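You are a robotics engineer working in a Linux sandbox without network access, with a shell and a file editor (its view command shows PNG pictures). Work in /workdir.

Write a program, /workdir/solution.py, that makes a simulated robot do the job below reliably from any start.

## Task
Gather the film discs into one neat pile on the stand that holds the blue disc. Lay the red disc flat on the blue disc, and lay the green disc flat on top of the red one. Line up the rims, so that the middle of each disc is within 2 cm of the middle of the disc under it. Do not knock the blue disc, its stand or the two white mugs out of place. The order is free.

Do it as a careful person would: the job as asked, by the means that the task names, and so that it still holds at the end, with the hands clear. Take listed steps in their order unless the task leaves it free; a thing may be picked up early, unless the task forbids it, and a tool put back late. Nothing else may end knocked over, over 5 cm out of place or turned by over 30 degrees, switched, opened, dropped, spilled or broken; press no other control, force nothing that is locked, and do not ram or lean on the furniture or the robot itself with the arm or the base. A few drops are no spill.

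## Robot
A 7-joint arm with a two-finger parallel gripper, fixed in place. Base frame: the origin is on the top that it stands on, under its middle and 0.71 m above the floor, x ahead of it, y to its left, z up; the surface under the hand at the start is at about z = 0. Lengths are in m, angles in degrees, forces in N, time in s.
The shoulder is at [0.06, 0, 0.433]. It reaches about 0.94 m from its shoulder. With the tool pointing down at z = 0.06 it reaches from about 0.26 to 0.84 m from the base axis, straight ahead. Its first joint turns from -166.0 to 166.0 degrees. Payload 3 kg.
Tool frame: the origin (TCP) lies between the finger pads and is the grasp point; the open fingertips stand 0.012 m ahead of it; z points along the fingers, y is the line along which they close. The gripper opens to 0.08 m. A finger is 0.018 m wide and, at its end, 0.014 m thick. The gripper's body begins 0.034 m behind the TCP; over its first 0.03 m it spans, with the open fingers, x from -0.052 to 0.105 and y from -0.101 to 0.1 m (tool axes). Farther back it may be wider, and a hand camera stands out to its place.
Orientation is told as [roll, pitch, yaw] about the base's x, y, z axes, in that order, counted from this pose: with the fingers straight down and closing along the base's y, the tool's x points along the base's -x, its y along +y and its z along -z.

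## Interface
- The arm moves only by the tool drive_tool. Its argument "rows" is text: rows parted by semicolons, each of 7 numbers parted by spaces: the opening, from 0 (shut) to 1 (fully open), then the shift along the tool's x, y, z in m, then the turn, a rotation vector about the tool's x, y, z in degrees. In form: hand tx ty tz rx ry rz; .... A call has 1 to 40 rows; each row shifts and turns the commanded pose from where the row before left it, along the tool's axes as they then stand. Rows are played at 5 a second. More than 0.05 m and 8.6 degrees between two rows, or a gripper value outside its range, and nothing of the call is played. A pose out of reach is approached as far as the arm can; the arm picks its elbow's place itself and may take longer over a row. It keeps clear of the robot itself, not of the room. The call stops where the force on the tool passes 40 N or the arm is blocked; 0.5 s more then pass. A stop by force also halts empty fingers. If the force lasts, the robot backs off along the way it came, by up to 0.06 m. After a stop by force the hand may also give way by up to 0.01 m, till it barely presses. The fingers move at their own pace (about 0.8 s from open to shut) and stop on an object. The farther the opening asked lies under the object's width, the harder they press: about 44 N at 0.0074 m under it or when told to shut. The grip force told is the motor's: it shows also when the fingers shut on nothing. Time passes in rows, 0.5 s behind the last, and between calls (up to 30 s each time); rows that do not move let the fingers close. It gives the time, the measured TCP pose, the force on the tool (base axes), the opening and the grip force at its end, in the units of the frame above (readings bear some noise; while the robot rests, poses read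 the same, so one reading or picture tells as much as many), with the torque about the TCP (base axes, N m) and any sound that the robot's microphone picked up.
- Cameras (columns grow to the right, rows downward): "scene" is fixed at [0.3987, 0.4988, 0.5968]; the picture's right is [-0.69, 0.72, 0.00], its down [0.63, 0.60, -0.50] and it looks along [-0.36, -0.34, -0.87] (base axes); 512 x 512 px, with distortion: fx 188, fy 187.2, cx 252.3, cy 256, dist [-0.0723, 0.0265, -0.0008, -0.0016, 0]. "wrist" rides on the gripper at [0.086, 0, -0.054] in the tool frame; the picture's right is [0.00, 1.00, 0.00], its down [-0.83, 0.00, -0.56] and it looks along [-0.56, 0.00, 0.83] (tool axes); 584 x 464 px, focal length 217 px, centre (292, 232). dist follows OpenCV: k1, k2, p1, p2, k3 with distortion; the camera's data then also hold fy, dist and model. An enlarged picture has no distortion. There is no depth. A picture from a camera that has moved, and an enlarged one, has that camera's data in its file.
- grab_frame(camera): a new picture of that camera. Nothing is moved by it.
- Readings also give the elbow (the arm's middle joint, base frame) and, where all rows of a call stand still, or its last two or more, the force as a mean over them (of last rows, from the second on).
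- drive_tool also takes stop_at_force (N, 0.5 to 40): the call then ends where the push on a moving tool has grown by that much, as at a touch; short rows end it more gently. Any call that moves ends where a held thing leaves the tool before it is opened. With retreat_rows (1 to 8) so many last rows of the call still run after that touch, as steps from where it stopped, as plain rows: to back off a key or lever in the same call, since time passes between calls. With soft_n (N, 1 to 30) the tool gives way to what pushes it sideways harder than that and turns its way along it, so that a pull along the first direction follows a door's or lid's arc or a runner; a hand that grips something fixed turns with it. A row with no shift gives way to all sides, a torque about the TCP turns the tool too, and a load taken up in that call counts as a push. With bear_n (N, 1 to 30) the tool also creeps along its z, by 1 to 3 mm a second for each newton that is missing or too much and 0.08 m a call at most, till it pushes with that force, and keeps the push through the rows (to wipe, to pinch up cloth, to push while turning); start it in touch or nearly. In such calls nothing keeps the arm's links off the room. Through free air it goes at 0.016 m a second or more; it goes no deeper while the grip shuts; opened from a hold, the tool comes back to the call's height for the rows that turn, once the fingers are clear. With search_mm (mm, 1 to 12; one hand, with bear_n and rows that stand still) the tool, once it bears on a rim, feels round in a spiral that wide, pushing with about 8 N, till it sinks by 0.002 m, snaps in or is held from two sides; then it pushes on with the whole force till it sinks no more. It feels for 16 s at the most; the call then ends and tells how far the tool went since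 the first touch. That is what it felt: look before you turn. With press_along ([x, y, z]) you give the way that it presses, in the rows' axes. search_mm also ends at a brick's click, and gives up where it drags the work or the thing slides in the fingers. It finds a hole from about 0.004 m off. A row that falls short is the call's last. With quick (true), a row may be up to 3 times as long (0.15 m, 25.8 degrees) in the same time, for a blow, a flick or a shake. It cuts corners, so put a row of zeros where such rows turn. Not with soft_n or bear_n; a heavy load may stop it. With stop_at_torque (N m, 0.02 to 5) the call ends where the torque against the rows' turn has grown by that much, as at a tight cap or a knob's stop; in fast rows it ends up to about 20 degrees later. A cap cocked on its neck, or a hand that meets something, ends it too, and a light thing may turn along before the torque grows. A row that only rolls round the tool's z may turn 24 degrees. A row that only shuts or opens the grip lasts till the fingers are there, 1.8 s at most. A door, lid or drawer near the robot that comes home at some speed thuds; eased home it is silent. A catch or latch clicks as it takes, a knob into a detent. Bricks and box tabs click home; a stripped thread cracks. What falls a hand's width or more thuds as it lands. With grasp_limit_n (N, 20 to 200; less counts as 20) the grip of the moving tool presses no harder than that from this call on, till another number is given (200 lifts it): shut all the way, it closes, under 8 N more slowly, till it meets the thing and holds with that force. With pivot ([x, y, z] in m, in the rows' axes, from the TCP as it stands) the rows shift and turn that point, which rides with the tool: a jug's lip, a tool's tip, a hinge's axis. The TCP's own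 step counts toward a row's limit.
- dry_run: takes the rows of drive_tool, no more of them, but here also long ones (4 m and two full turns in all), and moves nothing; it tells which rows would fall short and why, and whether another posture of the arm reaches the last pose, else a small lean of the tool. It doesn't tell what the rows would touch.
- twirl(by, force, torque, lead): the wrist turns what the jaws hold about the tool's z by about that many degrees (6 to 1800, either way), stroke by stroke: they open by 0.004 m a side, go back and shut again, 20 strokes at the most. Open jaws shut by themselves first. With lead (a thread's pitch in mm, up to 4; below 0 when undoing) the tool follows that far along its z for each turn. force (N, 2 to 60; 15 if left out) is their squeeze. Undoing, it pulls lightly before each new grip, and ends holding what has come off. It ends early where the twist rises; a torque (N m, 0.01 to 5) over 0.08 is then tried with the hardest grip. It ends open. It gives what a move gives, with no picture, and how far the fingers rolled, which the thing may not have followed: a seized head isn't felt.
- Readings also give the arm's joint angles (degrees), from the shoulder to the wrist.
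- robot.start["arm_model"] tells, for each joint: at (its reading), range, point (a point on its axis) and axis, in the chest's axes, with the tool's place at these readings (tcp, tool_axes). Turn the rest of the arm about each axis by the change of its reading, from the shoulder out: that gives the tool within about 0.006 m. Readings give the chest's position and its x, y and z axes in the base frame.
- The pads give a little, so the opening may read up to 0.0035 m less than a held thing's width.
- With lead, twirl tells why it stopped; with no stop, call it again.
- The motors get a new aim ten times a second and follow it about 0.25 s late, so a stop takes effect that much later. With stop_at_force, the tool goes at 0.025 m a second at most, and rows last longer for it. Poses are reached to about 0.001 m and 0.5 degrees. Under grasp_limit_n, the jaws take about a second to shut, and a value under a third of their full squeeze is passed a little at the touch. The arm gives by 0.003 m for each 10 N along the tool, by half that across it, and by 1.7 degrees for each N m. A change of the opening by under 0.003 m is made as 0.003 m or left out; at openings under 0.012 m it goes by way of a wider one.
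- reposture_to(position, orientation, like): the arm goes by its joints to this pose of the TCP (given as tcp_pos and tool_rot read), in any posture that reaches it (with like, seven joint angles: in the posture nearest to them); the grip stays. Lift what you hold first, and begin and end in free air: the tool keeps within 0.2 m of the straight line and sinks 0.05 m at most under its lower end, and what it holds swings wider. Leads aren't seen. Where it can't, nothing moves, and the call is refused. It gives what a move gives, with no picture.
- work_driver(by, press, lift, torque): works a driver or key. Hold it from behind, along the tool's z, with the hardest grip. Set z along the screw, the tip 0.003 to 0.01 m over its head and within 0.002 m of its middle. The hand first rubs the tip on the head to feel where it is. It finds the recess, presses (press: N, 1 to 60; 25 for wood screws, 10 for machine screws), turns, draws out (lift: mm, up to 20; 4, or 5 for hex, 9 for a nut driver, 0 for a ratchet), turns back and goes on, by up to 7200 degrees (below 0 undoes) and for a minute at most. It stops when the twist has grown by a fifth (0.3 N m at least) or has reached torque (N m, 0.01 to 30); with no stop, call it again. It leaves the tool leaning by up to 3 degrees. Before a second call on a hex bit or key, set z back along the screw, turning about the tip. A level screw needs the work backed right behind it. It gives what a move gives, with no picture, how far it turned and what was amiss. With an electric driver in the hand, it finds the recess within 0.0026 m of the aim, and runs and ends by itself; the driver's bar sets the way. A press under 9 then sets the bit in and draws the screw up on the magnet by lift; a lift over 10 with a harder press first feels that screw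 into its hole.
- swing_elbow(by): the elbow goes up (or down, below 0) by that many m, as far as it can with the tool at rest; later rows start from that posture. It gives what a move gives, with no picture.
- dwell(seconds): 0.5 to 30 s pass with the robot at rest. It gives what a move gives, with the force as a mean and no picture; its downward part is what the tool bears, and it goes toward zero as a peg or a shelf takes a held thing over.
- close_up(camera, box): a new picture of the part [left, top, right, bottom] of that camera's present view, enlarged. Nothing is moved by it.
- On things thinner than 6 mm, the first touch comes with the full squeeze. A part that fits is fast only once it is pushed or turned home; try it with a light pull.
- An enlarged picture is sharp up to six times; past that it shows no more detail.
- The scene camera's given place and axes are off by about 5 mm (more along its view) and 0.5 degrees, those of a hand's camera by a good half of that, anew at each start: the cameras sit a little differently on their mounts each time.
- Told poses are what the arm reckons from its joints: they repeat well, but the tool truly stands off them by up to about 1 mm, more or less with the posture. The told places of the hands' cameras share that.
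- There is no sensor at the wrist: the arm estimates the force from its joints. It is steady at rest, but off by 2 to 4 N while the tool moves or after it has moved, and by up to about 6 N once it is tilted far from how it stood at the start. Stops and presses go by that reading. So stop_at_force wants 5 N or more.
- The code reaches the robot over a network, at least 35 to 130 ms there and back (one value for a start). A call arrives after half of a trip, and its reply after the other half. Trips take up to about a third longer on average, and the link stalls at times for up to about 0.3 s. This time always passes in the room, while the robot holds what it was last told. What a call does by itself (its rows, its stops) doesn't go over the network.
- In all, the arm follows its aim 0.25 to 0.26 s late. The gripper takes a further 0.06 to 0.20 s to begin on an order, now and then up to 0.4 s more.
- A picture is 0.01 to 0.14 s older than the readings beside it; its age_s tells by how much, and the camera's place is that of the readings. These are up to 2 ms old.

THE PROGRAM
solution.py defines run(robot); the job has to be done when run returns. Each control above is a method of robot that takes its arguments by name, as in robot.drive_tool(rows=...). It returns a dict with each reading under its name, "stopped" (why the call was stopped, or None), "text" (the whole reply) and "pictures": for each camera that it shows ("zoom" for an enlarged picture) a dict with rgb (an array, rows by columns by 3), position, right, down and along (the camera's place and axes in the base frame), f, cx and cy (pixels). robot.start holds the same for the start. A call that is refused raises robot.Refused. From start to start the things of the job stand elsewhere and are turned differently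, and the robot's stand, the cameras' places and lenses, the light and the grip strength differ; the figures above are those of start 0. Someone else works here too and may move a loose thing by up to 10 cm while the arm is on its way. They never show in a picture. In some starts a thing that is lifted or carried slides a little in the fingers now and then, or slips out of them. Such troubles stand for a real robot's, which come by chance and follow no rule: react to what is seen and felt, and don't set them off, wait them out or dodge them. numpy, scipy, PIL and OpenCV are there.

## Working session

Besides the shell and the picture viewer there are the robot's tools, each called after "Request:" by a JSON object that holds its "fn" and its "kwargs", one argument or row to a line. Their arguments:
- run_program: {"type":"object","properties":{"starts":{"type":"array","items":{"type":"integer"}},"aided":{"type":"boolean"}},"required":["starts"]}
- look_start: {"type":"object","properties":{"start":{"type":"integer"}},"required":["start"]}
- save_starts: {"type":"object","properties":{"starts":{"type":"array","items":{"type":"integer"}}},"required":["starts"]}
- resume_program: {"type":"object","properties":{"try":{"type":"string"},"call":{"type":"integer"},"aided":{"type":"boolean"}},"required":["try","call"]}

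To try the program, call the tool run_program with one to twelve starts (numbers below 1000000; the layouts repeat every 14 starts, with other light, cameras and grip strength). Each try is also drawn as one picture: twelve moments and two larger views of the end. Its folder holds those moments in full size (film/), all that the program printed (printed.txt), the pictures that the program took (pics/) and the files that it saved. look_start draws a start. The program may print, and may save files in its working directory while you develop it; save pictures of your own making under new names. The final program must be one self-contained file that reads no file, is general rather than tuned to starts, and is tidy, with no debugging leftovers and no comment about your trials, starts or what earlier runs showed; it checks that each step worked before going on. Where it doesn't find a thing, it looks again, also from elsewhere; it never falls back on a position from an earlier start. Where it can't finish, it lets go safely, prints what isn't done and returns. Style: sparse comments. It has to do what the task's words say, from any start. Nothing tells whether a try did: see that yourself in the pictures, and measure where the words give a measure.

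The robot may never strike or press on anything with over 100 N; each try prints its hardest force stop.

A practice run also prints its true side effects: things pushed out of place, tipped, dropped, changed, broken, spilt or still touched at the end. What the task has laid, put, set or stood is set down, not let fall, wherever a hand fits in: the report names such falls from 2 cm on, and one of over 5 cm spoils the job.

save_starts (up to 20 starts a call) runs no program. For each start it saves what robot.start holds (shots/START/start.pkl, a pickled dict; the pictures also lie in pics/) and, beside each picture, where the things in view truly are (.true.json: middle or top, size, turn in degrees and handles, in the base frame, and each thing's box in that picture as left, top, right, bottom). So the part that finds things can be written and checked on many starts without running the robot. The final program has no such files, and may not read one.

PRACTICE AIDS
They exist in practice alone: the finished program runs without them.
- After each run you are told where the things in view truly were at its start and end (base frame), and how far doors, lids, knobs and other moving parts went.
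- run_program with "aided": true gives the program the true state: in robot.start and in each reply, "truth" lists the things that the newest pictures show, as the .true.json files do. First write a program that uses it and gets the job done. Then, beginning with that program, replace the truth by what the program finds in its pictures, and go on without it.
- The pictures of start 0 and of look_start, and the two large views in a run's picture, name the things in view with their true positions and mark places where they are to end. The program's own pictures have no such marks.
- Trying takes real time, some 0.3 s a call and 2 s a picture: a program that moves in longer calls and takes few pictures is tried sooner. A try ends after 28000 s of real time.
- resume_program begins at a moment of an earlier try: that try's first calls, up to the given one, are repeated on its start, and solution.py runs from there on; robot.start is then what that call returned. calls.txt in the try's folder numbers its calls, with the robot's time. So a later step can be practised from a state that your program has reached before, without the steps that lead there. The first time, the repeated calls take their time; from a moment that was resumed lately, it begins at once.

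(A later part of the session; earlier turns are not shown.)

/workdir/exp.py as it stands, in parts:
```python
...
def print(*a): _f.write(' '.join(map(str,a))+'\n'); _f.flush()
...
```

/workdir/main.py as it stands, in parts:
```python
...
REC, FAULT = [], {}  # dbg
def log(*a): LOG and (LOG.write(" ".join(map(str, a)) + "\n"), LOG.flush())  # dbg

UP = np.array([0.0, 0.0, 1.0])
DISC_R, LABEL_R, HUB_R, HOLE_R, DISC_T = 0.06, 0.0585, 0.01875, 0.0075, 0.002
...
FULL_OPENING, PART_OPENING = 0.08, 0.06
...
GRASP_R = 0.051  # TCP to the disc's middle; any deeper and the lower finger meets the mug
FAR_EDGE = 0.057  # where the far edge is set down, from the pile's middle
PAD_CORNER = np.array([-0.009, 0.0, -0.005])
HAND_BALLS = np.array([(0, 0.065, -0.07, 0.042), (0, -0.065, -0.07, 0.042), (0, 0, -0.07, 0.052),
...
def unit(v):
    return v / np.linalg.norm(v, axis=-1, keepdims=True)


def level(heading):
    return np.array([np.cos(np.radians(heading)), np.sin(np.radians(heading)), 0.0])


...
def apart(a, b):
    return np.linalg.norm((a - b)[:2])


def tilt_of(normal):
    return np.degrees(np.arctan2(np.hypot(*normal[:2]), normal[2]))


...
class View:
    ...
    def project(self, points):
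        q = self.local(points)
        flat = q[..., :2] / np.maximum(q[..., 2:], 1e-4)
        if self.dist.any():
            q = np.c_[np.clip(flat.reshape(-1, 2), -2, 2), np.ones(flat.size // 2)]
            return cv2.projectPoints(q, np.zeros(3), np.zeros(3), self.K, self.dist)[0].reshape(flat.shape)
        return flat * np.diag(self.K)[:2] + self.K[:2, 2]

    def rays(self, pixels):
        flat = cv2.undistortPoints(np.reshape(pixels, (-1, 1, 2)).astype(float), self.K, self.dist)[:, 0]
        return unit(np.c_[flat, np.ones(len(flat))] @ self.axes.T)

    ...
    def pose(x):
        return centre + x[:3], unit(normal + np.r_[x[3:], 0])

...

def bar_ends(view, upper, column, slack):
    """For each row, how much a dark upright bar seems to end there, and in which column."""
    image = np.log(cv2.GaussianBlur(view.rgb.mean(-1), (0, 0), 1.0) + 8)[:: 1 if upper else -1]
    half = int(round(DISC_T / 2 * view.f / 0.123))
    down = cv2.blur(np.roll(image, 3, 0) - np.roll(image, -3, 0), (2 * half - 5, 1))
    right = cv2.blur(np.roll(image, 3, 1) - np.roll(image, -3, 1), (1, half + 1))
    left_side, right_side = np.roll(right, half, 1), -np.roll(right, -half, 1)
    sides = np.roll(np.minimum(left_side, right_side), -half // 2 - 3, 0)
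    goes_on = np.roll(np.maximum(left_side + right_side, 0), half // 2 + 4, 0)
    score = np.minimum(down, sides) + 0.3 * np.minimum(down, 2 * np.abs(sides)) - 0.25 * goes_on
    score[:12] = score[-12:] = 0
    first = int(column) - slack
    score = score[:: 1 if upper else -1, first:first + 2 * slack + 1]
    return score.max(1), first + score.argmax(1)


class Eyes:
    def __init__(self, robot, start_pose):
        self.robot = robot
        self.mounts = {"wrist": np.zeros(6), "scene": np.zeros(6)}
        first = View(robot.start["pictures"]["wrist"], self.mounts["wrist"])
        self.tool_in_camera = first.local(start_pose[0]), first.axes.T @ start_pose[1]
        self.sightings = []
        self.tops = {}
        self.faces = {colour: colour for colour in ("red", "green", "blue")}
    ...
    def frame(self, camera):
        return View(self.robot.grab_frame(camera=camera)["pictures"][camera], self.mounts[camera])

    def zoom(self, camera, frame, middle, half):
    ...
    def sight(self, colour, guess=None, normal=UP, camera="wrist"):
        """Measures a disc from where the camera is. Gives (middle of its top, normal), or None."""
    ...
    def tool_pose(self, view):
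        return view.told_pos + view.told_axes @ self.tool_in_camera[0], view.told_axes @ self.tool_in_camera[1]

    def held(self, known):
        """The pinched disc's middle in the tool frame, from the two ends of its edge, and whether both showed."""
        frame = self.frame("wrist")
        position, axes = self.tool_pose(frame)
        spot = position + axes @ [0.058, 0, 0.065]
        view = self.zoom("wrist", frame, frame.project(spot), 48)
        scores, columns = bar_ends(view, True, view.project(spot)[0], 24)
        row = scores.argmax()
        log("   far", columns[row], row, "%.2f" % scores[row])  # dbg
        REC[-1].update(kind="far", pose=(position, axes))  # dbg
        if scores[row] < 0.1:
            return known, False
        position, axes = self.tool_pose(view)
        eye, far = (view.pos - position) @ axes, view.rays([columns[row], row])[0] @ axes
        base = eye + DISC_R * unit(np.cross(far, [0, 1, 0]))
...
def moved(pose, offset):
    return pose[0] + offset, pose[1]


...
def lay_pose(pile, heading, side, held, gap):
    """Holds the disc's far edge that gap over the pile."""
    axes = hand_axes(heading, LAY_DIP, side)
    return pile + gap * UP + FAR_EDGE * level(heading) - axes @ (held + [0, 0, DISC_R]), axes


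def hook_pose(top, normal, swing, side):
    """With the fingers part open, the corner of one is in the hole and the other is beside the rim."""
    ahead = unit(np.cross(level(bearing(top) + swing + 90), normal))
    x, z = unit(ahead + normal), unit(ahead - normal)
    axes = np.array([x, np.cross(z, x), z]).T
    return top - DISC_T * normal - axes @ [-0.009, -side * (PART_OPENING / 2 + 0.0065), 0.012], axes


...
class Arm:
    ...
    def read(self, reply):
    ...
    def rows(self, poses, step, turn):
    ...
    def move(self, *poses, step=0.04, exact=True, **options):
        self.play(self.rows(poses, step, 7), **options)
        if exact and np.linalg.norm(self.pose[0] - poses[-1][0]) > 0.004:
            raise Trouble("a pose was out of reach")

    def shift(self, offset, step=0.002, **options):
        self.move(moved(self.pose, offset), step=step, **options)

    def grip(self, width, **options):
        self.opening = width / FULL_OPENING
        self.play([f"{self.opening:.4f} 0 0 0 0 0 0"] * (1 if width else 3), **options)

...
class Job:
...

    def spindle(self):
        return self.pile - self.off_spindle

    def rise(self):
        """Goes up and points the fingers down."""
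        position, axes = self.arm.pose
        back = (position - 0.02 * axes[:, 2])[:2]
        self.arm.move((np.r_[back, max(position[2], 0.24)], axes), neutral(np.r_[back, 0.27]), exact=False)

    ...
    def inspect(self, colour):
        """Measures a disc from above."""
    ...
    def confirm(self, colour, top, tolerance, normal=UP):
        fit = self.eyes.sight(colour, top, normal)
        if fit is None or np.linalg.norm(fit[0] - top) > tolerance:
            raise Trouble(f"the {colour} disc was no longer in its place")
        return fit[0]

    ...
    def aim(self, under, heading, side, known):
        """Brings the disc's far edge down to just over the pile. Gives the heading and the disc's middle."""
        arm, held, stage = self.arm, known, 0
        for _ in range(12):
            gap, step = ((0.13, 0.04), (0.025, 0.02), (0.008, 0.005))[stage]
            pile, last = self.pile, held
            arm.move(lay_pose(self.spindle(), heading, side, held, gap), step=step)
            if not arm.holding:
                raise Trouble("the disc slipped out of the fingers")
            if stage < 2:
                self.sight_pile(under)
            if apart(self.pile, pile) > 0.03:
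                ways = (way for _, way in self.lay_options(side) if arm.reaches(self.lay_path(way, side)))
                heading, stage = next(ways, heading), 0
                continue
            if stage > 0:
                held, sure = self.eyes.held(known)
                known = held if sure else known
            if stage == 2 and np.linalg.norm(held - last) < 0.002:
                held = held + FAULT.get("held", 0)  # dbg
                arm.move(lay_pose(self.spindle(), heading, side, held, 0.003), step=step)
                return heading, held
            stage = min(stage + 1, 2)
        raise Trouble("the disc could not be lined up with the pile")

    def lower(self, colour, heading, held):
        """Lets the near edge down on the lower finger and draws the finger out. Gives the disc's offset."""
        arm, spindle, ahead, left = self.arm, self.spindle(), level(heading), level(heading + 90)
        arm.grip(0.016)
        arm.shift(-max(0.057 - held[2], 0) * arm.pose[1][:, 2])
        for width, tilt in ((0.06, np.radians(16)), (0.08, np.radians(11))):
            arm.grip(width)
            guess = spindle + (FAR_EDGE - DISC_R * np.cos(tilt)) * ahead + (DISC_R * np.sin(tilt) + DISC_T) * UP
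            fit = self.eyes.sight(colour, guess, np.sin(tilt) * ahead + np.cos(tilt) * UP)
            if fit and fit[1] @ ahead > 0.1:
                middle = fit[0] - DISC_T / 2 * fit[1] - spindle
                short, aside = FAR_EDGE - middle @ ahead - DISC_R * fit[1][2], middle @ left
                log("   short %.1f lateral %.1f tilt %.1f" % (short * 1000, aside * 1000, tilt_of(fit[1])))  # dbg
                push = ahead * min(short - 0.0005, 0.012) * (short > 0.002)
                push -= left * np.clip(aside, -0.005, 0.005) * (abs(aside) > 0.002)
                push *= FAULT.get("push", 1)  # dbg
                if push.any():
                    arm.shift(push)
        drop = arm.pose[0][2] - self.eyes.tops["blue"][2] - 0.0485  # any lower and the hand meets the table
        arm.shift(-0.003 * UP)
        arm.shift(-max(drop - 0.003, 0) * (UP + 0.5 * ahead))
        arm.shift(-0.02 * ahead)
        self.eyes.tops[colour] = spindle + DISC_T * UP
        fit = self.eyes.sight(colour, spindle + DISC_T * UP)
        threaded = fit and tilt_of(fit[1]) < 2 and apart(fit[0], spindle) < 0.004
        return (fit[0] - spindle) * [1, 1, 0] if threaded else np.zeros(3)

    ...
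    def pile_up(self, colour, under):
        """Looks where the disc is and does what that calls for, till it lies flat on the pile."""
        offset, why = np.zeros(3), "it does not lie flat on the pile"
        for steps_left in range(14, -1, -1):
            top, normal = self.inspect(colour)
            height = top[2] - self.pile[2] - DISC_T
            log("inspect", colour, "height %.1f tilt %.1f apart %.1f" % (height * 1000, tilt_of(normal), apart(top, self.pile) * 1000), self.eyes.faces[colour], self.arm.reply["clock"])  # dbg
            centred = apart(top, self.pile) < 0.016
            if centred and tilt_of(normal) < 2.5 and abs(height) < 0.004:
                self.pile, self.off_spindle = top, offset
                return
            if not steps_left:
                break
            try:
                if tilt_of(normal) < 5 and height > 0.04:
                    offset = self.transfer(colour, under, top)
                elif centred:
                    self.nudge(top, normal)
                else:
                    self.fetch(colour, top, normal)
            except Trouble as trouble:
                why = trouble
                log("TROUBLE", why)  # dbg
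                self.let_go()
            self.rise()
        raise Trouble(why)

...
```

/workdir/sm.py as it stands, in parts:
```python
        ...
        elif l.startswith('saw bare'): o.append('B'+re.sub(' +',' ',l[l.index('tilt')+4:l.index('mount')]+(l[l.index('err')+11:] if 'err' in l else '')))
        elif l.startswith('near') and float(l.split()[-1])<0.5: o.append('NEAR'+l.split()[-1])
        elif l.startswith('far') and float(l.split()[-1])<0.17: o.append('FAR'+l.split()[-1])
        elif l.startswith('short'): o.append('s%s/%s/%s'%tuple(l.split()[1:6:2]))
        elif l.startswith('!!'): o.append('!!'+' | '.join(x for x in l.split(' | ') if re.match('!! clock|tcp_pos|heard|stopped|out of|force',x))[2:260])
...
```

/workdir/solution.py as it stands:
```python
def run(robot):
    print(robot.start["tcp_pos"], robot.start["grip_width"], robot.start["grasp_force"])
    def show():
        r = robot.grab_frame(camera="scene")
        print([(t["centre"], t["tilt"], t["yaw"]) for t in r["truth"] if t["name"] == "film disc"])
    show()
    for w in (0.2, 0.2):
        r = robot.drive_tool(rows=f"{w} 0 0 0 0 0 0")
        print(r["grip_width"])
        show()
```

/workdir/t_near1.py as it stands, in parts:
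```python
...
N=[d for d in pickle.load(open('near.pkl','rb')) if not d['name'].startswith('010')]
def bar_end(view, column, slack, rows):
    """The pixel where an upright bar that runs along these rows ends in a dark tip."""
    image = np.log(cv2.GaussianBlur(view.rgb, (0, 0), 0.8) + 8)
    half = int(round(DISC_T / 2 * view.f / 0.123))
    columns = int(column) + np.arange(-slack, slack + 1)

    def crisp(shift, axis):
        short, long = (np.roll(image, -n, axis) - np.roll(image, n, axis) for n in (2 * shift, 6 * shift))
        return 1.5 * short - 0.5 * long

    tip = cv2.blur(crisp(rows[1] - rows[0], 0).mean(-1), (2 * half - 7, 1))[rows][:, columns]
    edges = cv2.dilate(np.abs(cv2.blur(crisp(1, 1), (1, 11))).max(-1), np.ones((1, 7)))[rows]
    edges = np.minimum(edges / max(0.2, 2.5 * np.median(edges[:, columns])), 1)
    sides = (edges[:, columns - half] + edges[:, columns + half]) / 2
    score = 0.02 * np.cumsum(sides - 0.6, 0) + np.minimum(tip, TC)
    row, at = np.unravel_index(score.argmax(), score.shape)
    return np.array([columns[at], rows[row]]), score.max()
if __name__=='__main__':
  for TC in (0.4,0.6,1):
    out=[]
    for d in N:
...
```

View /workdir/m.png

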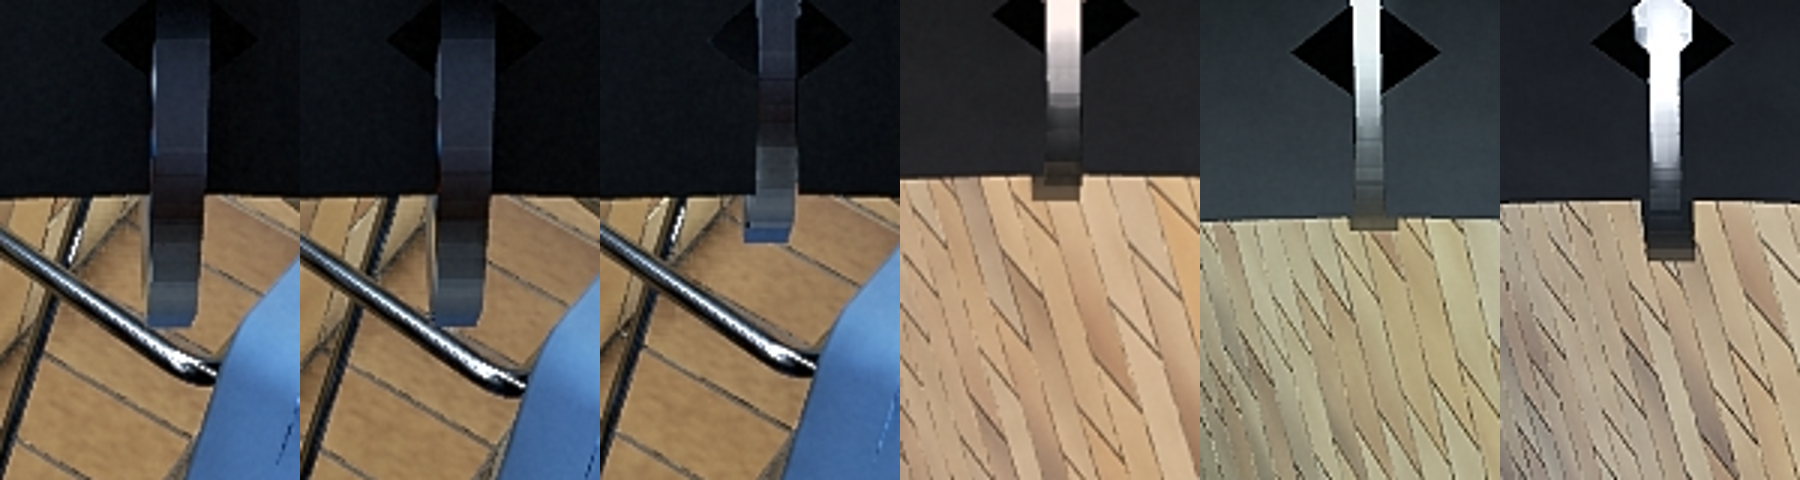

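```bash
cd /workdir && cp main.py main_v2.py && python - <<'E'
s=open('main.py').read()
a=s.index('def bar_ends('); b=s.index('class Eyes:')
s=s[:a]+'''def bar_end(view, column, slack, rows):
    """The pixel where a disc's edge, an upright bar that runs along these rows, ends; and how clearly."""
    image = np.log(cv2.GaussianBlur(view.rgb, (0, 0), 0.8) + 8)
    half = int(round(DISC_T / 2 * view.f / 0.123))
    columns = int(column) + np.arange(-slack, slack + 1)

    def crisp(way, axis):
        short, long = (np.roll(image, -n, axis) - np.roll(image, n, axis) for n in (2 * way, 6 * way))
        return 1.5 * short - 0.5 * long

    tip = cv2.blur(crisp(rows[1] - rows[0], 0).mean(-1), (2 * half - 7, 1))[rows][:, columns]
    edges = cv2.dilate(np.abs(cv2.blur(crisp(1, 1), (1, 11))).max(-1), np.ones((1, 7)))[rows]
    edges = np.minimum(edges / max(0.2, 2.5 * np.median(edges[:, columns])), 1)
    sides = (edges[:, columns - half] + edges[:, columns + half]) / 2
    score = 0.02 * np.cumsum(sides - 0.6, 0) + np.minimum(tip, 0.4)
    row, at = np.unravel_index(score.argmax(), score.shape)
    return np.array([columns[at], rows[row]]), score.max()


'''+s[b:]
a=s.index('        scores, columns = bar_ends(view, True'); b=s.index('# Poses')
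s=s[:a]+'''        end, score = bar_end(view, view.project(spot)[0], 24, np.arange(view.size[1] - 8, 8, -1))
        log("   far", *end, "%.2f" % score)  # dbg
        REC[-1].update(kind="far", pose=(position, axes))  # dbg
        if score < 0.7:
            return known, False
        position, axes = self.tool_pose(view)
        eye, far = (view.pos - position) @ axes, view.rays(end)[0] @ axes
        base = eye + DISC_R * unit(np.cross(far, [0, 1, 0]))

        spot = position + axes @ (PAD_CORNER + [0, eye[1] + 0.123 * far[1], 0])
        view = self.zoom("wrist", frame, frame.project(spot), 48)
        column, pad_row = view.project(spot).astype(int)
        end, score = bar_end(view, column, 10, pad_row + np.arange(-10, 150))
        log("   near", end[0] - column, end[1] - pad_row, "%.2f" % score)  # dbg
        REC[-1].update(kind="near", pose=(position, axes))  # dbg
        near = view.rays(end)[0] @ self.tool_pose(view)[1]
        length = DISC_R / np.tan(np.arccos(near @ far) / 2)
        hidden = end[1] < pad_row + 14
        if hidden:
            # The near end is behind the pads, so the disc has slid straight out or swung sideways.
            # Too long a guess sets it down short, which can be put right.
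            slid, swung = (known - base)[::2] / far[::2]
            slid = min(slid, (0.066 - base[2]) / far[2]) if slid < swung + 0.03 else swung
            length = max(length, slid, swung)
        centre = base + length * far
        log("   held", centre * 1000, "known %.1f" % (known[0] * 1000), *[("true", (c - position) @ axes * 1000) for c, t in self.truth if t > 20])  # dbg
        return (centre, not hidden) if 0.045 < centre[2] < 0.072 else (known, False)


'''+s[b:]
s=s.replace('''FAR_EDGE = 0.057  # where the far edge is set down, from the pile's middle
''','''LANDING = 0.053  # where the far edge is set down, from the pile's middle; beyond the rim it would slide off
FAR_EDGE = 0.058  # where it is pushed to, so that the hole meets the spindle
''')
s=s.replace("return pile + gap * UP + FAR_EDGE * level(heading)","return pile + gap * UP + LANDING * level(heading)")
s=s.replace("arm.move(lay_pose(self.spindle(), heading, side, held, gap), step=step)","arm.move(lay_pose(pile, heading, side, held, gap), step=step)")
s=s.replace("arm.move(lay_pose(self.spindle(), heading, side, held, 0.003), step=step)","arm.move(lay_pose(pile, heading, side, held, 0.003), step=step)")
a=s.index('        for width, tilt in ((0.06'); b=s.index('        drop = arm.pose[0][2]')
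s=s[:a]+'''        self.probe("back")  # dbg
        for width, tilt, edge in ((0.06, np.radians(16), LANDING), (0.08, np.radians(11), FAR_EDGE)):
            arm.grip(width)
            self.probe("open")  # dbg
            guess = spindle + (edge - DISC_R * np.cos(tilt)) * ahead + (DISC_R * np.sin(tilt) + DISC_T) * UP
            fit = self.eyes.sight(colour, guess, np.sin(tilt) * ahead + np.cos(tilt) * UP)
            if fit and fit[1] @ ahead > 0.1:
                middle = fit[0] - DISC_T / 2 * fit[1] - spindle
                short, aside = FAR_EDGE - middle @ ahead - DISC_R * fit[1][2], middle @ left
                log("   short %.1f lateral %.1f tilt %.1f" % (short * 1000, aside * 1000, tilt_of(fit[1])))  # dbg
                push = np.clip(short, -0.005, 0.014) * ahead - np.clip(aside, -0.006, 0.006) * left
                push *= FAULT.get("push", 1)  # dbg
                if np.linalg.norm(push) > 0.0015:
                    arm.shift(push)
                    self.probe("push")  # dbg
'''+s[b:]
s=s.replace('''        arm.grip(0.016)
''','''        self.probe("held", heading)  # dbg
        arm.grip(0.016)
        self.probe("loose")  # dbg
''')
s=s.replace('''        arm.shift(-0.02 * ahead)
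''','''        self.probe("down")  # dbg
        arm.shift(-0.02 * ahead)
        self.probe("out")  # dbg
''')
s=s.replace('''    def spindle(self):
''','''    def probe(self, tag, heading=None):  # dbg
        if "truth" not in self.arm.robot.start: return  # dbg
        self.ph = heading if heading is not None else self.ph  # dbg
        ts = self.arm.robot.grab_frame(camera="scene")["truth"]  # dbg
        st = [np.array(t["centre"]) for t in ts if "stand" in t["name"]] or [self.spindle()]  # dbg
        ds = sorted([(np.array(t["centre"]), t["tilt"]) for t in ts if t["name"] == "film disc" and apart(np.array(t["centre"]), self.pile) < 0.05], key=lambda d: -d[0][2])  # dbg
        if ds: log("   probe %s %.0f/%.0f/%d" % (tag, (ds[0][0] - st[0]) @ level(self.ph) * 1000 + 60 * np.cos(np.radians(ds[0][1])), (ds[0][0] - st[0]) @ level(self.ph + 90) * 1000, ds[0][1]))  # dbg
    def spindle(self):
''')
open('main.py','w').write(s)
s=open('sm.py').read()
s=s.replace("        elif l.startswith('short')","        elif l.startswith('probe'): o.append(l[6:].replace(' ',':'))\n        elif l.startswith('short')")
s=s.replace("l.startswith('near') and float(l.split()[-1])<0.5: o.append('NEAR'+l.split()[-1])","l.startswith('near') and int(l.split()[2])<14: o.append('HID'+l.split()[2])").replace("float(l.split()[-1])<0.17","float(l.split()[-1])<1.4")
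open('sm.py','w').write(s)
E
cp main.py solution.py && python -c "import main"
```

```text
(no output)
```

Request:
{"fn": "run_program", "kwargs": {
  "starts": [68,71,67,69,73,74],
  "aided": true
}}

```text
start 68: the program ran to its end; ended at 88 s after 123 calls; force stops 0; side effects: none; picture: runs/035_start68/film.png
truly, at the start (base frame, m): film disc middle [0.123, 0.726, 0.096], turned -45.0 degrees; film disc middle [0.509, 0.552, 0.023], turned -45.0 degrees; film disc middle [0.587, 0.262, 0.096], turned -45.0 degrees; mug middle [0.135, 0.738, 0.048], turned 45.0 degrees
truly, at the end (base frame, m): film disc middle [0.509, 0.55, 0.024], turned -93.0 degrees; film disc middle [0.508, 0.552, 0.026], turned -19.0 degrees; first disc stand middle [0.509, 0.552, 0.017], turned -45.0 degrees; mug middle [0.599, 0.275, 0.048], turned 45.0 degrees
The red and the green disc lie flat on the blue one.

start 71: the program ran to its end; ended at 81 s after 125 calls; force stops 0; side effects: none; picture: runs/035_start71/film.png
truly, at the start (base frame, m): film disc middle [0.038, 0.74, 0.096], turned -45.0 degrees; film disc middle [0.438, 0.552, 0.023], turned -45.0 degrees; film disc middle [0.516, 0.262, 0.096], turned -45.0 degrees; first disc stand middle [0.438, 0.552, 0.017], turned -45.0 degrees; mug middle [0.051, 0.752, 0.048], turned 45.0 degrees
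truly, at the end (base frame, m): film disc middle [0.439, 0.551, 0.024], turned -80.0 degrees; film disc middle [0.44, 0.552, 0.023], turned -46.0 degrees; film disc middle [0.439, 0.55, 0.026], turned -19.0 degrees; first disc stand middle [0.438, 0.552, 0.017], turned -45.0 degrees; mug middle [0.529, 0.274, 0.048], turned 45.0 degrees
The red and the green disc lie flat on the blue one.

start 67: the program ran to its end; ended at 78 s after 123 calls; force stops 0; side effects: none; picture: runs/035_start67/film.png
truly, at the start (base frame, m): film disc middle [0.155, 0.65, 0.096], turned -45.0 degrees; film disc middle [0.474, 0.587, 0.023], turned -45.0 degrees; film disc middle [0.551, 0.297, 0.096], turned -45.0 degrees; mug middle [0.564, 0.31, 0.048], turned 45.0 degrees
truly, at the end (base frame, m): film disc middle [0.474, 0.587, 0.024], turned -65.0 degrees; film disc middle [0.474, 0.587, 0.023], turned -45.0 degrees; film disc middle [0.474, 0.586, 0.026], turned -12.0 degrees; first disc stand middle [0.474, 0.587, 0.017], turned -45.0 degrees; mug middle [0.564, 0.31, 0.048], turned 45.0 degrees; mug middle [0.167, 0.663, 0.048], turned 45.0 degrees
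The red and the green disc lie flat on the blue one.

start 69: the program ran to its end; ended at 80 s after 122 calls; force stops 0; side effects: none; picture: runs/035_start69/film.png
truly, at the start (base frame, m): film disc middle [0.092, 0.587, 0.096], turned -45.0 degrees; film disc middle [0.438, 0.552, 0.023], turned -45.0 degrees; film disc middle [0.516, 0.262, 0.096], turned -45.0 degrees; mug middle [0.529, 0.275, 0.048], turned 45.0 degrees; first disc stand middle [0.438, 0.552, 0.017], turned -45.0 degrees
truly, at the end (base frame, m): film disc middle [0.439, 0.55, 0.024], turned -68.0 degrees; film disc middle [0.438, 0.552, 0.023], turned -45.0 degrees; film disc middle [0.439, 0.551, 0.026], turned -10.0 degrees; first disc stand middle [0.438, 0.552, 0.017], turned -45.0 degrees; mug middle [0.529, 0.275, 0.048], turned 45.0 degrees; mug middle [0.104, 0.6, 0.048], turned 45.0 degrees
The red and the green disc lie flat on the blue one.

start 73: the program ran to its end; ended at 81 s after 121 calls; force stops 0; side effects: none; picture: runs/035_start73/film.png
truly, at the start (base frame, m): film disc middle [0.206, 0.643, 0.096], turned -45.0 degrees; film disc middle [0.438, 0.622, 0.023], turned -45.0 degrees; film disc middle [0.516, 0.333, 0.096], turned -45.0 degrees; mug middle [0.218, 0.656, 0.048], turned 45.0 degrees; first disc stand middle [0.438, 0.622, 0.017], turned -45.0 degrees; mug middle [0.529, 0.345, 0.048], turned 45.0 degrees
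truly, at the end (base frame, m): film disc middle [0.438, 0.623, 0.024], turned -44.0 degrees; film disc middle [0.438, 0.623, 0.023], turned -45.0 degrees; film disc middle [0.438, 0.623, 0.026], turned -2.0 degrees; first disc stand middle [0.438, 0.622, 0.017], turned -45.0 degrees; mug middle [0.218, 0.656, 0.048], turned 45.0 degrees; mug middle [0.529, 0.345, 0.048], turned 45.0 degrees
The red and the green disc lie flat on the blue one.

start 74: the program ran to its end; ended at 89 s after 125 calls; force stops 0; side effects: none; picture: runs/035_start74/film.png
truly, at the start (base frame, m): film disc middle [0.175, 0.6, 0.096], turned -45.0 degrees; film disc middle [0.544, 0.587, 0.023], turned -45.0 degrees; film disc middle [0.622, 0.297, 0.096], turned -45.0 degrees; mug middle [0.188, 0.612, 0.048], turned 45.0 degrees
truly, at the end (base frame, m): film disc middle [0.546, 0.587, 0.024], turned -57.0 degrees; film disc middle [0.545, 0.587, 0.023], turned -45.0 degrees; film disc middle [0.546, 0.585, 0.026], turned -3.0 degrees; first disc stand middle [0.544, 0.587, 0.017], turned -45.0 degrees; mug middle [0.635, 0.309, 0.048], turned 46.0 degrees; mug middle [0.188, 0.612, 0.048], turned 45.0 degrees
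The red and the green disc lie flat on the blue one.
```

```bash
cd /workdir && python sm.py 035 x | cut -c1-600 | head -c 9000
```

```text
035_start67 
   opt 0.004 -1 -45 -35 [] h [-2.4 -1.3 53.3] known -0.3 [-3.3 -0.6 53.8] h [-2.4 -1.3 53.3] known -2.4 [-4.  0.1 53.8] held:53/-1/29 loose:52/-2/27 back:51/-2/28 open:53/-1/16 s4.9/-1.8/16.6 push:57/-1/16 open:57/-0/11 s0.7/-0.9/11.2 down:58/-1/5 out:60/0/0 => 0.3 0.0 0.4 
   opt 0.004 -1 -45 -35 [] h [-1.1 -1.1 51.9] known -0.0 [-2.6 -0.5 51.8] h [-1. -1.3 51.9] known -1.1 [-2.4 -0.7 52.4] held:52/-2/29 loose:52/-2/26 back:52/-2/27 open:52/-2/16 s6.0/-1.9/16.4 push:57/-1/16 open:58/-1/11 s0.1/-1.0/11.0 down:60/-1/4 out:60/-1/0 => 0.5 0.1 1.7
035_start68 
   opt 0.001 -1 -45 -45 [] HID5 h [13.9 0.8 53. ] known 0.4 [16.  0.8 50.5] HID5 h [13.9 0.8 53. ] known 0.4 [16.5 1.4 50. ] held:53/0/28 loose:51/0/28 back:50/-1/28 open:50/-0/17 s7.6/-0.3/16.8 push:57/0/17 open:58/-1/11 s0.1/-0.4/11.5 down:59/-1/5 out:59/-1/0 => 0.4 0.0 1.5 
   opt 0.001 -1 -45 -45 [] h [-0. 0.8 53.9] known 0.3 [ 2.  1.3 52.5] h [ 0.2 0.8 53.3] known -0.0 [ 2.5 1.  52.7] held:53/-2/29 loose:51/-2/29 back:51/-2/29 open:52/-1/18 s6.7/-2.0/17.7 push:59/-0/17 open:60/-0/12 s-1.7/-0.6/12.1 push:62/1/10 down:59/0/0 out:59/0/0 => 0.8 0.1 0.4
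035_start69 
   opt 0.004 -1 -45 -35 [] HID3 h [ 1.3 0.8 66. ] known 0.3 [ 2.2 0.7 62.9] HID2 h [ 1.4 0.7 66. ] known 0.3 [ 1.5 0.7 63.6] held:52/-1/29 loose:51/-2/29 back:51/-2/29 open:51/-2/17 s7.6/-1.4/17.7 push:59/-2/17 open:60/-2/0 down:60/-2/0 out:60/-2/0 => 0.5 0.0 2.6 
   opt 0.004 -1 -45 -35 [] h [-0.3 0.6 53. ] known -0.2 [ 0.4 0.5 51.8] h [ 0.2 0.5 52.9] known -0.3 [ 0.3 0.2 51.8] held:53/-2/29 loose:52/-2/28 back:53/-2/27 open:52/-2/17 s6.3/-2.1/16.9 push:58/-0/17 open:58/-1/12 s0.1/-0.8/12.2 down:61/-0/4 out:61/-1/0 => 0.8 0.1 0.9
035_start71 
   opt 0.001 -1 -45 -45 [] h [-1.9 -1. 52.1] known -0.5 [-2.5 0.3 51.3] h [-1.9 -1.1 52.3] known -1.9 [-2.  -0.  50.9] held:54/-2/29 loose:53/-2/27 back:53/-2/28 open:53/-2/16 s5.2/-1.5/16.1 push:57/-1/16 open:59/-2/11 s0.5/-2.1/10.9 push:60/-1/11 down:60/-1/5 out:61/-2/0 => 0.5 0.2 2.4 
   opt 0.001 -1 -45 -45 [] h [-1. -1. 52.9] known 0.1 [-1.9 -0.3 50.3] h [-1. -0.9 53. ] known -1.0 [-2.  -0.  50.5] held:55/-3/29 loose:55/-3/27 back:55/-3/27 open:55/-3/16 s4.2/-2.7/16.4 push:59/-1/16 open:60/-1/11 s-0.1/-1.2/10.6 down:61/-1/5 out:61/-2/0 => 1.6 0.1 1.0
035_start73 
   opt 0.007 -1 -45 -25 [] h [ 0.1 -0.4 53.3] known -0.7 [ 0.8 0.5 53. ] h [ 0.2 -0. 53. ] known 0.1 [ 0.5 -0.6 53.7] held:52/1/29 loose:51/1/28 back:52/1/27 open:51/1/16 s7.1/0.8/16.7 push:59/0/17 open:59/0/12 s-0.7/-0.0/12.1 down:60/0/5 out:61/1/0 => 0.3 0.0 0.1 
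   opt 0.007 -1 -45 -25 [] h [-0.4 -0.6 52.7] known -0.7 [ 0.4 0.1 53.4] h [-0.3 -0.4 52.7] known -0.4 [ 0.7 -0.3 52.5] held:52/1/29 loose:52/1/27 back:52/1/27 open:52/2/16 s6.1/1.3/16.5 push:58/1/17 open:58/1/12 s-0.3/0.8/11.9 down:60/1/4 out:61/1/0 => 0.6 0.1 0.4
035_start74 
   opt 0.007 -1 -45 -25 [] h [-1. -0.3 52.8] known 0.4 [-1.6 -1.4 51.9] h [-1.1 -0.6 52.9] known -1.0 [-1.1 -1.8 52.6] held:54/-2/28 loose:53/-2/26 back:53/-2/27 open:52/-2/16 s5.8/-1.8/16.5 push:58/-1/16 open:57/-1/11 s0.9/-1.7/11.1 push:58/-1/11 down:57/-2/8 out:62/-1/0 => 0.8 0.1 2.4 
   opt 0.007 -1 -45 -25 [] h [-0.1 -0.8 52.8] known 1.3 [-1.  -1.2 51.7] h [-0.1 -0.6 52.9] known -0.1 [-0.1 -2.  51.5] held:56/-3/29 loose:55/-3/27 back:56/-4/28 open:56/-4/16 s2.7/-3.9/16.4 push:58/-1/16 open:58/-2/11 s-0.2/-2.0/11.0 push:58/-1/11 down:60/-1/4 out:61/-3/0 => 1.1 0.1 2.3
```

```bash
cd /workdir && python - <<'E'
s=open('main.py').read()
s=s.replace("push = np.clip(short, -0.005, 0.014) * ahead - np.clip(aside, -0.006, 0.006) * left","push = np.clip(short, 0, 0.014) * ahead - np.clip(1.6 * aside, -0.008, 0.008) * left")
s=s.replace("if np.linalg.norm(push) > 0.0015:","if np.linalg.norm(push) > 0.002:")
s=s.replace('''        if "truth" not in self.arm.robot.start: return  # dbg''','''        if "truth" not in self.arm.robot.start or FAULT: return  # dbg''')
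s=s.replace('''            centred = apart(top, self.pile) < 0.016
            if centred and tilt_of(normal) < 2.5 and abs(height) < 0.004:''','''            if apart(top, self.pile) < 0.012 and tilt_of(normal) < 2.5 and abs(height) < 0.004:''')
s=s.replace("elif centred:","elif apart(top, self.pile) < 0.03:")
open('main.py','w').write(s)
E
cat > fault.py <<'E'

_pile_up, _lower = Job.pile_up, Job.lower
def pile_up(self, colour, under):
    k = int(self.arm.robot.start["pictures"]["wrist"]["rgb"].sum()) + (colour == "green") * 5
    FAULT.update(push=0, held=np.array([[0, 0, -16], [0, 0, -22], [0, 0, -30], [0, 0, 4], [0, 0, 14], [9, 0, -6], [-9, 0, -6], [18, 0, -6], [-18, 0, -6], [12, 0, 8], [-12, 0, -16]][k % 11]) * 1e-3)
    log("FAULT", FAULT["held"] * 1000)
    _pile_up(self, colour, under)
def lower(self, *a):
    try:
        return _lower(self, *a)
    finally:
        FAULT.update(push=1, held=0)
Job.pile_up, Job.lower = pile_up, lower
E
cat main.py fault.py > solution.py
```

```text
(no output)
```

Request:
{"fn": "run_program", "kwargs": {
  "starts": [0,1,2,3,4,5,6,7],
  "aided": true
}}

```text
start 0: the program ran to its end; ended at 238 s after 202 calls; force stops 0; side effects: none; picture: runs/036_start0/film.png
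truly, at the start (base frame, m): film disc middle [0.039, 0.535, 0.096], turned -45.0 degrees; film disc middle [0.438, 0.552, 0.023], turned -45.0 degrees; film disc middle [0.516, 0.262, 0.096], turned -45.0 degrees; mug middle [0.052, 0.547, 0.048], turned 45.0 degrees
truly, at the end (base frame, m): film disc middle [0.434, 0.552, 0.024], turned -90.0 degrees; film disc middle [0.434, 0.552, 0.023], turned -45.0 degrees; film disc middle [0.435, 0.551, 0.026], turned 18.0 degrees; first disc stand middle [0.435, 0.553, 0.017], turned -44.0 degrees; mug middle [0.529, 0.274, 0.048], turned 45.0 degrees
The red and the green disc lie flat on the blue one.

start 1: the program ran to its end; ended at 193 s after 154 calls; force stops 0; side effects: none; picture: runs/036_start1/film.png
truly, at the start (base frame, m): film disc middle [0.038, 0.74, 0.096], turned -45.0 degrees; film disc middle [0.438, 0.552, 0.023], turned -45.0 degrees; film disc middle [0.516, 0.262, 0.096], turned -45.0 degrees; first disc stand middle [0.438, 0.552, 0.017], turned -45.0 degrees; mug middle [0.529, 0.274, 0.048], turned 45.0 degrees; mug middle [0.051, 0.752, 0.048], turned 45.0 degrees
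truly, at the end (base frame, m): film disc middle [0.435, 0.552, 0.024], turned -82.0 degrees; film disc middle [0.432, 0.551, 0.023], turned -46.0 degrees; film disc middle [0.435, 0.55, 0.026], turned -16.0 degrees; first disc stand middle [0.434, 0.551, 0.017], turned -45.0 degrees; mug middle [0.529, 0.274, 0.048], turned 45.0 degrees
The red and the green disc lie flat on the blue one.

start 2: the program ran to its end; ended at 222 s after 206 calls; force stops 0; side effects: none; picture: runs/036_start2/film.png
truly, at the start (base frame, m): film disc middle [0.06, 0.626, 0.096], turned -45.0 degrees; film disc middle [0.438, 0.622, 0.023], turned -45.0 degrees; film disc middle [0.516, 0.332, 0.096], turned -45.0 degrees; mug middle [0.073, 0.638, 0.048], turned 45.0 degrees
truly, at the end (base frame, m): film disc middle [0.44, 0.623, 0.024], turned -53.0 degrees; film disc middle [0.44, 0.622, 0.023], turned -57.0 degrees; film disc middle [0.44, 0.623, 0.026], turned 13.0 degrees; first disc stand middle [0.438, 0.622, 0.017], turned -45.0 degrees; mug middle [0.533, 0.344, 0.048], turned 44.0 degrees; mug middle [0.073, 0.638, 0.048], turned 45.0 degrees
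The red and the green disc lie flat on the blue one.

start 3: the program ran to its end; ended at 208 s after 197 calls; force stops 0; side effects: none; picture: runs/036_start3/film.png
truly, at the start (base frame, m): film disc middle [0.206, 0.643, 0.096], turned -45.0 degrees; film disc middle [0.438, 0.622, 0.023], turned -45.0 degrees; film disc middle [0.516, 0.332, 0.096], turned -45.0 degrees; mug middle [0.529, 0.345, 0.048], turned 45.0 degrees; first disc stand middle [0.438, 0.622, 0.017], turned -45.0 degrees; mug middle [0.218, 0.655, 0.048], turned 45.0 degrees
truly, at the end (base frame, m): film disc middle [0.437, 0.623, 0.024], turned -8.0 degrees; film disc middle [0.439, 0.621, 0.026], turned -6.0 degrees; first disc stand middle [0.438, 0.622, 0.017], turned -45.0 degrees; mug middle [0.218, 0.655, 0.048], turned 45.0 degrees; mug middle [0.529, 0.345, 0.048], turned 45.0 degrees
The red and the green disc lie flat on the blue one.

start 4: the program ran to its end; ended at 158 s after 139 calls; force stops 0; side effects: none; picture: runs/036_start4/film.png
truly, at the start (base frame, m): film disc middle [0.175, 0.6, 0.096], turned -45.0 degrees; film disc middle [0.544, 0.587, 0.023], turned -45.0 degrees; film disc middle [0.622, 0.297, 0.096], turned -45.0 degrees; mug middle [0.635, 0.31, 0.048], turned 45.0 degrees
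truly, at the end (base frame, m): film disc middle [0.538, 0.588, 0.024], turned -56.0 degrees; film disc middle [0.539, 0.588, 0.023], turned -47.0 degrees; film disc middle [0.54, 0.588, 0.026], turned 0.0 degrees; first disc stand middle [0.54, 0.588, 0.017], turned -45.0 degrees; mug middle [0.635, 0.31, 0.048], turned 45.0 degrees; mug middle [0.188, 0.612, 0.048], turned 45.0 degrees
The red and the green disc lie flat on the blue one.

start 5: the program ran to its end; ended at 144 s after 134 calls; force stops 0; side effects: none; picture: runs/036_start5/film.png
truly, at the start (base frame, m): film disc middle [0.061, 0.485, 0.096], turned -45.0 degrees; film disc middle [0.474, 0.516, 0.023], turned -45.0 degrees; film disc middle [0.551, 0.226, 0.096], turned -45.0 degrees; mug middle [0.073, 0.498, 0.048], turned 45.0 degrees
truly, at the end (base frame, m): film disc middle [0.472, 0.515, 0.024], turned -55.0 degrees; film disc middle [0.473, 0.515, 0.023], turned -46.0 degrees; film disc middle [0.474, 0.516, 0.026], turned -7.0 degrees; first disc stand middle [0.474, 0.516, 0.017], turned -45.0 degrees; mug middle [0.564, 0.239, 0.048], turned 45.0 degrees
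The red and the green disc lie flat on the blue one.

start 6: the program ran to its end; ended at 156 s after 135 calls; force stops 0; side effects: none; picture: runs/036_start6/film.png
truly, at the start (base frame, m): film disc middle [0.269, 0.579, 0.096], turned -45.0 degrees; film disc middle [0.509, 0.552, 0.023], turned -45.0 degrees; film disc middle [0.587, 0.262, 0.096], turned -45.0 degrees; mug middle [0.282, 0.592, 0.048], turned 45.0 degrees
truly, at the end (base frame, m): film disc middle [0.506, 0.55, 0.024], turned -44.0 degrees; film disc middle [0.508, 0.548, 0.023], turned -44.0 degrees; film disc middle [0.508, 0.551, 0.026], turned 0.0 degrees; first disc stand middle [0.508, 0.55, 0.017], turned -45.0 degrees; mug middle [0.282, 0.592, 0.048], turned 45.0 degrees; mug middle [0.599, 0.275, 0.048], turned 45.0 degrees
The red and the green disc lie flat on the blue one.

start 7: the program ran to its end; ended at 130 s after 123 calls; force stops 0; side effects: none; picture: runs/036_start7/film.png
truly, at the start (base frame, m): film disc middle [0.224, 0.79, 0.096], turned -45.0 degrees; film disc middle [0.473, 0.658, 0.023], turned -45.0 degrees; film disc middle [0.551, 0.368, 0.096], turned -45.0 degrees
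truly, at the end (base frame, m): film disc middle [0.476, 0.658, 0.024], turned -68.0 degrees; film disc middle [0.475, 0.658, 0.023], turned -45.0 degrees; film disc middle [0.476, 0.657, 0.026], turned -26.0 degrees; first disc stand middle [0.474, 0.658, 0.017], turned -45.0 degrees; mug middle [0.236, 0.803, 0.048], turned 45.0 degrees; mug middle [0.564, 0.381, 0.048], turned 45.0 degrees
The red and the green disc lie flat on the blue one.
```

```bash
cd /workdir && python sm.py 036 | cut -c1-500 | head -c 9000
```

```text
036_start0 FAULT [-18.   0.  -6.] 
   opt 0.004 -1 -45 -35 [] s1.3/-18.8/14.4 => 7.7 10.7 20.0 nudge lean 0 outward -130 => 7.9 11.1 14.7 nudge lean 0 outward -66 => 0.4 0.1 3.0 FAULT [  0.   0. -30.] 
   opt 0.004 -1 -45 -35 [] s-34.4/0.3/9.2 s-34.4/0.3/9.2 -gw => 3.3 8.6 33.5 
   opt 0.001 hook 1 0 hover err [ 0.9 1. -0. ] depth -1.5 [0.1, 0.2, 4.5] hooked 0.0439 0.5 TROUBLE the finger missed the hole of the green disc => 4.3 8.8 31.2 
   opt 0.001 hook 1 -30 hover err [-0.6 0.1 -0.5] depth -1.6 [0.7, 0.6, 0.8] hooked 0.0487 16.8 
   opt 0.004 -1 -55 -35 [] s6.5/-0.1/15.6 s-1.2/-0.0/10.7 => 0.9 0.1 2.4
036_start1 FAULT [  0.   0. -16.] 
   opt 0.001 -1 -45 -45 [] s-29.6/-1.5/10.8 s-29.6/-1.5/10.8 -rw => 3.3 10.5 29.8 nudge lean 0 outward -47 => 7.6 11.1 5.1 nudge lean 0 outward -38 => 7.2 10.0 3.9 nudge lean 0 outward -28 => 7.5 10.3 2.2 nudge lean 0 outward -37 => -0.2 0.1 3.8 FAULT [ 9.  0. -6.] 
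   opt 0.001 -1 -45 -45 [] s0.3/8.7/14.8 s0.3/8.7/9.6 => 7.9 8.4 8.2 nudge lean 0 outward 55 => 0.9 0.2 1.7
036_start2 FAULT [-12.   0. -16.] 
   opt 0.004 -1 -45 -35 [] s-33.4/-24.3/11.0 s-33.4/-24.4/11.0 -rw => 3.1 11.0 40.6 
   opt 0.002 hook 1 -60 hover err [ 0.6 -1. -0.5] depth -2.4 [0.4, 0.3, 0.9] hooked 0.0428 0.0 TROUBLE the finger missed the hole of the red disc => 1.6 10.3 49.1 
   opt 0.001 hook 1 0 !! clock: 78.9 | tcp_pos: [0.5183, 0.5875, 0.0465] | force: [0.2, 0.3, -0.3] | stopped in row 7: the arm was blocked (forearm on something outside); the commanded pose is now the measured one TROUBLE the arm was stopped (stopped in row 7: the arm was blocked (forearm on something outside); the commanded pose is now the measured one) => 1.2 10.3 49.1 
   opt 0.002 hook 1 -30 hover err [ 0.2 -0.1 -0.2] depth -2.3 [0.0, 0.9, 0.3] hooked 0.0486 18.9 
   opt 0.004 -1 -55 -35 [] s7.1/0.9/16.4 s-0.7/-0.6/11.6 => -0.0 0.2 1.0 FAULT [ 0.  0. 14.] 
   opt 0.004 -1 -45 -35 [309] s20.6/-0.6/20.2 s20.3/-0.6/14.9 => 7.4 9.1 19.3 nudge lean 0 outward -211 => 1.0 0.2 1.0
036_start3 FAULT [  0.   0. -22.] 
   opt 0.007 -1 -45 -25 [] s-32.8/-0.8/10.9 s-32.8/-0.7/10.9 -rw => 3.9 10.5 32.8 
   opt 0.001 hook 1 0 hover err [ 0.8 0.8 -0.3] depth -1.7 [0.3, 2.2, 2.7] hooked 0.0439 0.0 TROUBLE the finger missed the hole of the red disc => 3.7 10.7 30.9 
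   opt 0.001 hook -1 -30 hover err [-0.1 0.3 0.3] depth -2.3 [-1.8, 1.3, 1.6] hooked 0.0485 19.9 
   opt 0.007 -1 -55 -25 [] s5.9/-1.2/16.4 s0.0/-0.4/11.8 => -0.0 0.1 0.9 FAULT [-9.  0. -6.] 
   opt 0.007 -1 -45 -25 [] s-1.2/-11.6/15.4 s-1.3/-11.7/10.4 => 8.1 9.1 11.3 nudge lean 0 outward -114 => 0.5 0.1 3.4
036_start4 FAULT [ 9.  0. -6.] 
   opt 0.007 -1 -45 -25 [] s0.4/7.8/14.9 s0.3/7.9/10.7 => 9.0 10.3 7.9 nudge lean 12 outward 74 => 0.5 0.1 1.5 FAULT [-12.   0. -16.] 
   opt 0.007 -1 -45 -25 [] s-21.1/-12.7/9.3 s-21.0/-12.7/9.3 => 5.5 9.3 23.8 nudge lean 24 outward -58 !! clock: 132.4 | tcp_pos: [0.6449, 0.5633, 0.2671] | force: [-0.6, 0.2, -0.3] | out of reach, approached as far as the arm can: row 22 (row 22: the arm is stretched; short by 0.002 m and 6.0 degrees) => 8.1 8.8 4.2 nudge lean 12 outward -80 => 0.8 0.1 5.0
036_start5 FAULT [18.  0. -6.] 
   opt 0.008 -1 -65 -35 [] s-1.6/16.8/15.7 s-1.8/16.7/11.1 => 7.8 10.7 16.7 nudge lean 0 outward 54 => 0.4 0.1 2.5 FAULT [  0.   0. -22.] 
   opt 0.005 -1 -45 -35 [] s-27.5/-1.2/9.1 s-27.5/-1.2/9.1 => 5.3 9.2 27.0 nudge lean 0 outward -40 => 0.6 0.0 1.6
036_start6 FAULT [18.  0. -6.] 
   opt 0.007 -1 -45 -25 [] s0.0/16.7/15.3 s-0.4/16.6/10.5 => 7.8 10.7 16.7 nudge lean 0 outward 67 => 0.3 0.1 0.5 FAULT [  0.   0. -22.] 
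   opt 0.007 -1 -45 -25 [] s-27.0/-1.2/9.4 s-27.0/-1.1/9.4 => 5.0 9.3 26.1 nudge lean 12 outward -29 => 7.4 8.7 4.2 nudge lean 12 outward -5 => 0.5 0.1 0.6
036_start7 FAULT [ 0.  0. 14.] 
   opt 0.001 -1 -45 -45 [] s18.8/-0.4/20.2 s18.0/-0.3/13.5 => 8.3 10.7 18.5 nudge lean 0 outward -225 => 0.8 0.1 1.5 FAULT [12.  0.  8.] 
   opt 0.001 -1 -45 -45 [] s12.1/9.9/18.1 s12.1/9.8/13.0 => 7.4 9.5 16.2 nudge lean 0 outward 101 => 0.7 0.2 1.2
```

```bash
cd /workdir && grep -a "forearm" runs/036_start2/log.txt | cut -c1-700; cat > e_hook2.py <<'E'

def run(robot):
    r = robot.grab_frame(camera="wrist")
    robot.start["pictures"] = r["pictures"]
    job = Job(robot)
    arm, eyes = job.arm, job.eyes
    colour = "red"
    arm.opening = 1
    job.rise()
    eyes.tops[colour] = np.array([0.264, 0.448, 0.002])
    for dy, dx, swing, side in VARIANTS:
        out = ["dy %.1f dx %.1f sw %d/%d" % (dy, dx, swing, side)]
        try:
            top, normal = job.inspect(colour)
            eyes.moves[colour] += 0
            pose = hook_pose(top, normal, swing, side)
            arm.opening = PART_OPENING / FULL_OPENING
            arm.move(moved(pose, 0.04 * normal), step=0.02)
            top = job.confirm(colour, top, 0.01, normal)
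            eyes.moves[colour] += 1
            pose = hook_pose(top, normal, swing, side)
            axes = pose[1]
            toward, along = side * axes[:, 1], unit(axes[:, 2] * [1, 1, 0])
            pose = moved(pose, 1e-3 * (dy * toward + dx * along))
            arm.move(moved(pose, 0.008 * normal), step=0.005)
            arm.move(moved(pose, 0.006 * normal))
            arm.move(moved(pose, -0.002 * normal), step=0.002, exact=False)
            e = (arm.pose[0] - pose[0]) * 1000
            out.append("err y %.1f x %.1f z %.1f abs z %.1f F %.1f" % (e @ toward, e @ along, e[2], (arm.pose[0] + axes @ [-0.009, 0, 0.012])[2] * 1000, arm.reply["force"][2]))
            arm.grip(0.044, grasp_limit_n=20)
            out.append("| w %.1f z %.1f F %.1f" % (arm.reply["grip_width"] * 1000, (arm.pose[0] + axes @ [-0.009, 0, 0.012])[2] * 1000, arm.reply["force"][2]))
            if arm.holding: arm.grip(0.054)
            arm.shift(0.045 * UP, step=0.01, exact=False)
            arm.grip(0.06)
            d = (job.confirm(colour, top, 0.02, normal) - top) * 1000
            out.append("moved y %.1f x %.1f" % (d @ toward, d @ along))
        except Trouble as t:
            out.append(str(t)[:80])
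        print(*out)

VARIANTS = [(dy, 0, -20, -1) for dy in (-4, -3, -2, -1, 0, 1, 2, 3)] + [(0, dx, -20, -1) for dx in (-3, -1.5, 1.5, 3)]
E
cat main.py e_hook2.py > solution.py
```

```text
!! clock: 78.9 | tcp_pos: [0.5183, 0.5875, 0.0465] | tool_rot: [-11.2, 38.9, -133.0] | force: [0.2, 0.3, -0.3] | torque: [0.06, -0.03, 0.15] | grip_width: 0.0598 | grasp_force: 0.0 | joint angles: [46.0, 72.7, -6.3, 73.9, -71.9, -18.6, -107.3] | elbow: [0.2929, 0.2282, 0.449] | joints allow a turn about the tool's z of: [360.0, -130.0] | the forearm leant on something, up to 19 N | chest position: [0.0001, 0.0, 0.4329] | chest axes: [[1.0, 0.0, 0.0], [0.0, 1.0, 0.0], [0.0, 0.0, 1.0]] | stops so far: 1 | stopped in row 7: the arm was blocked (forearm on something outside); the commanded pose is now the measured one
TROUBLE the arm was stopped (stopped in row 7: the arm was blocked (forearm on something outside); the commanded pose is now the measured one)
```

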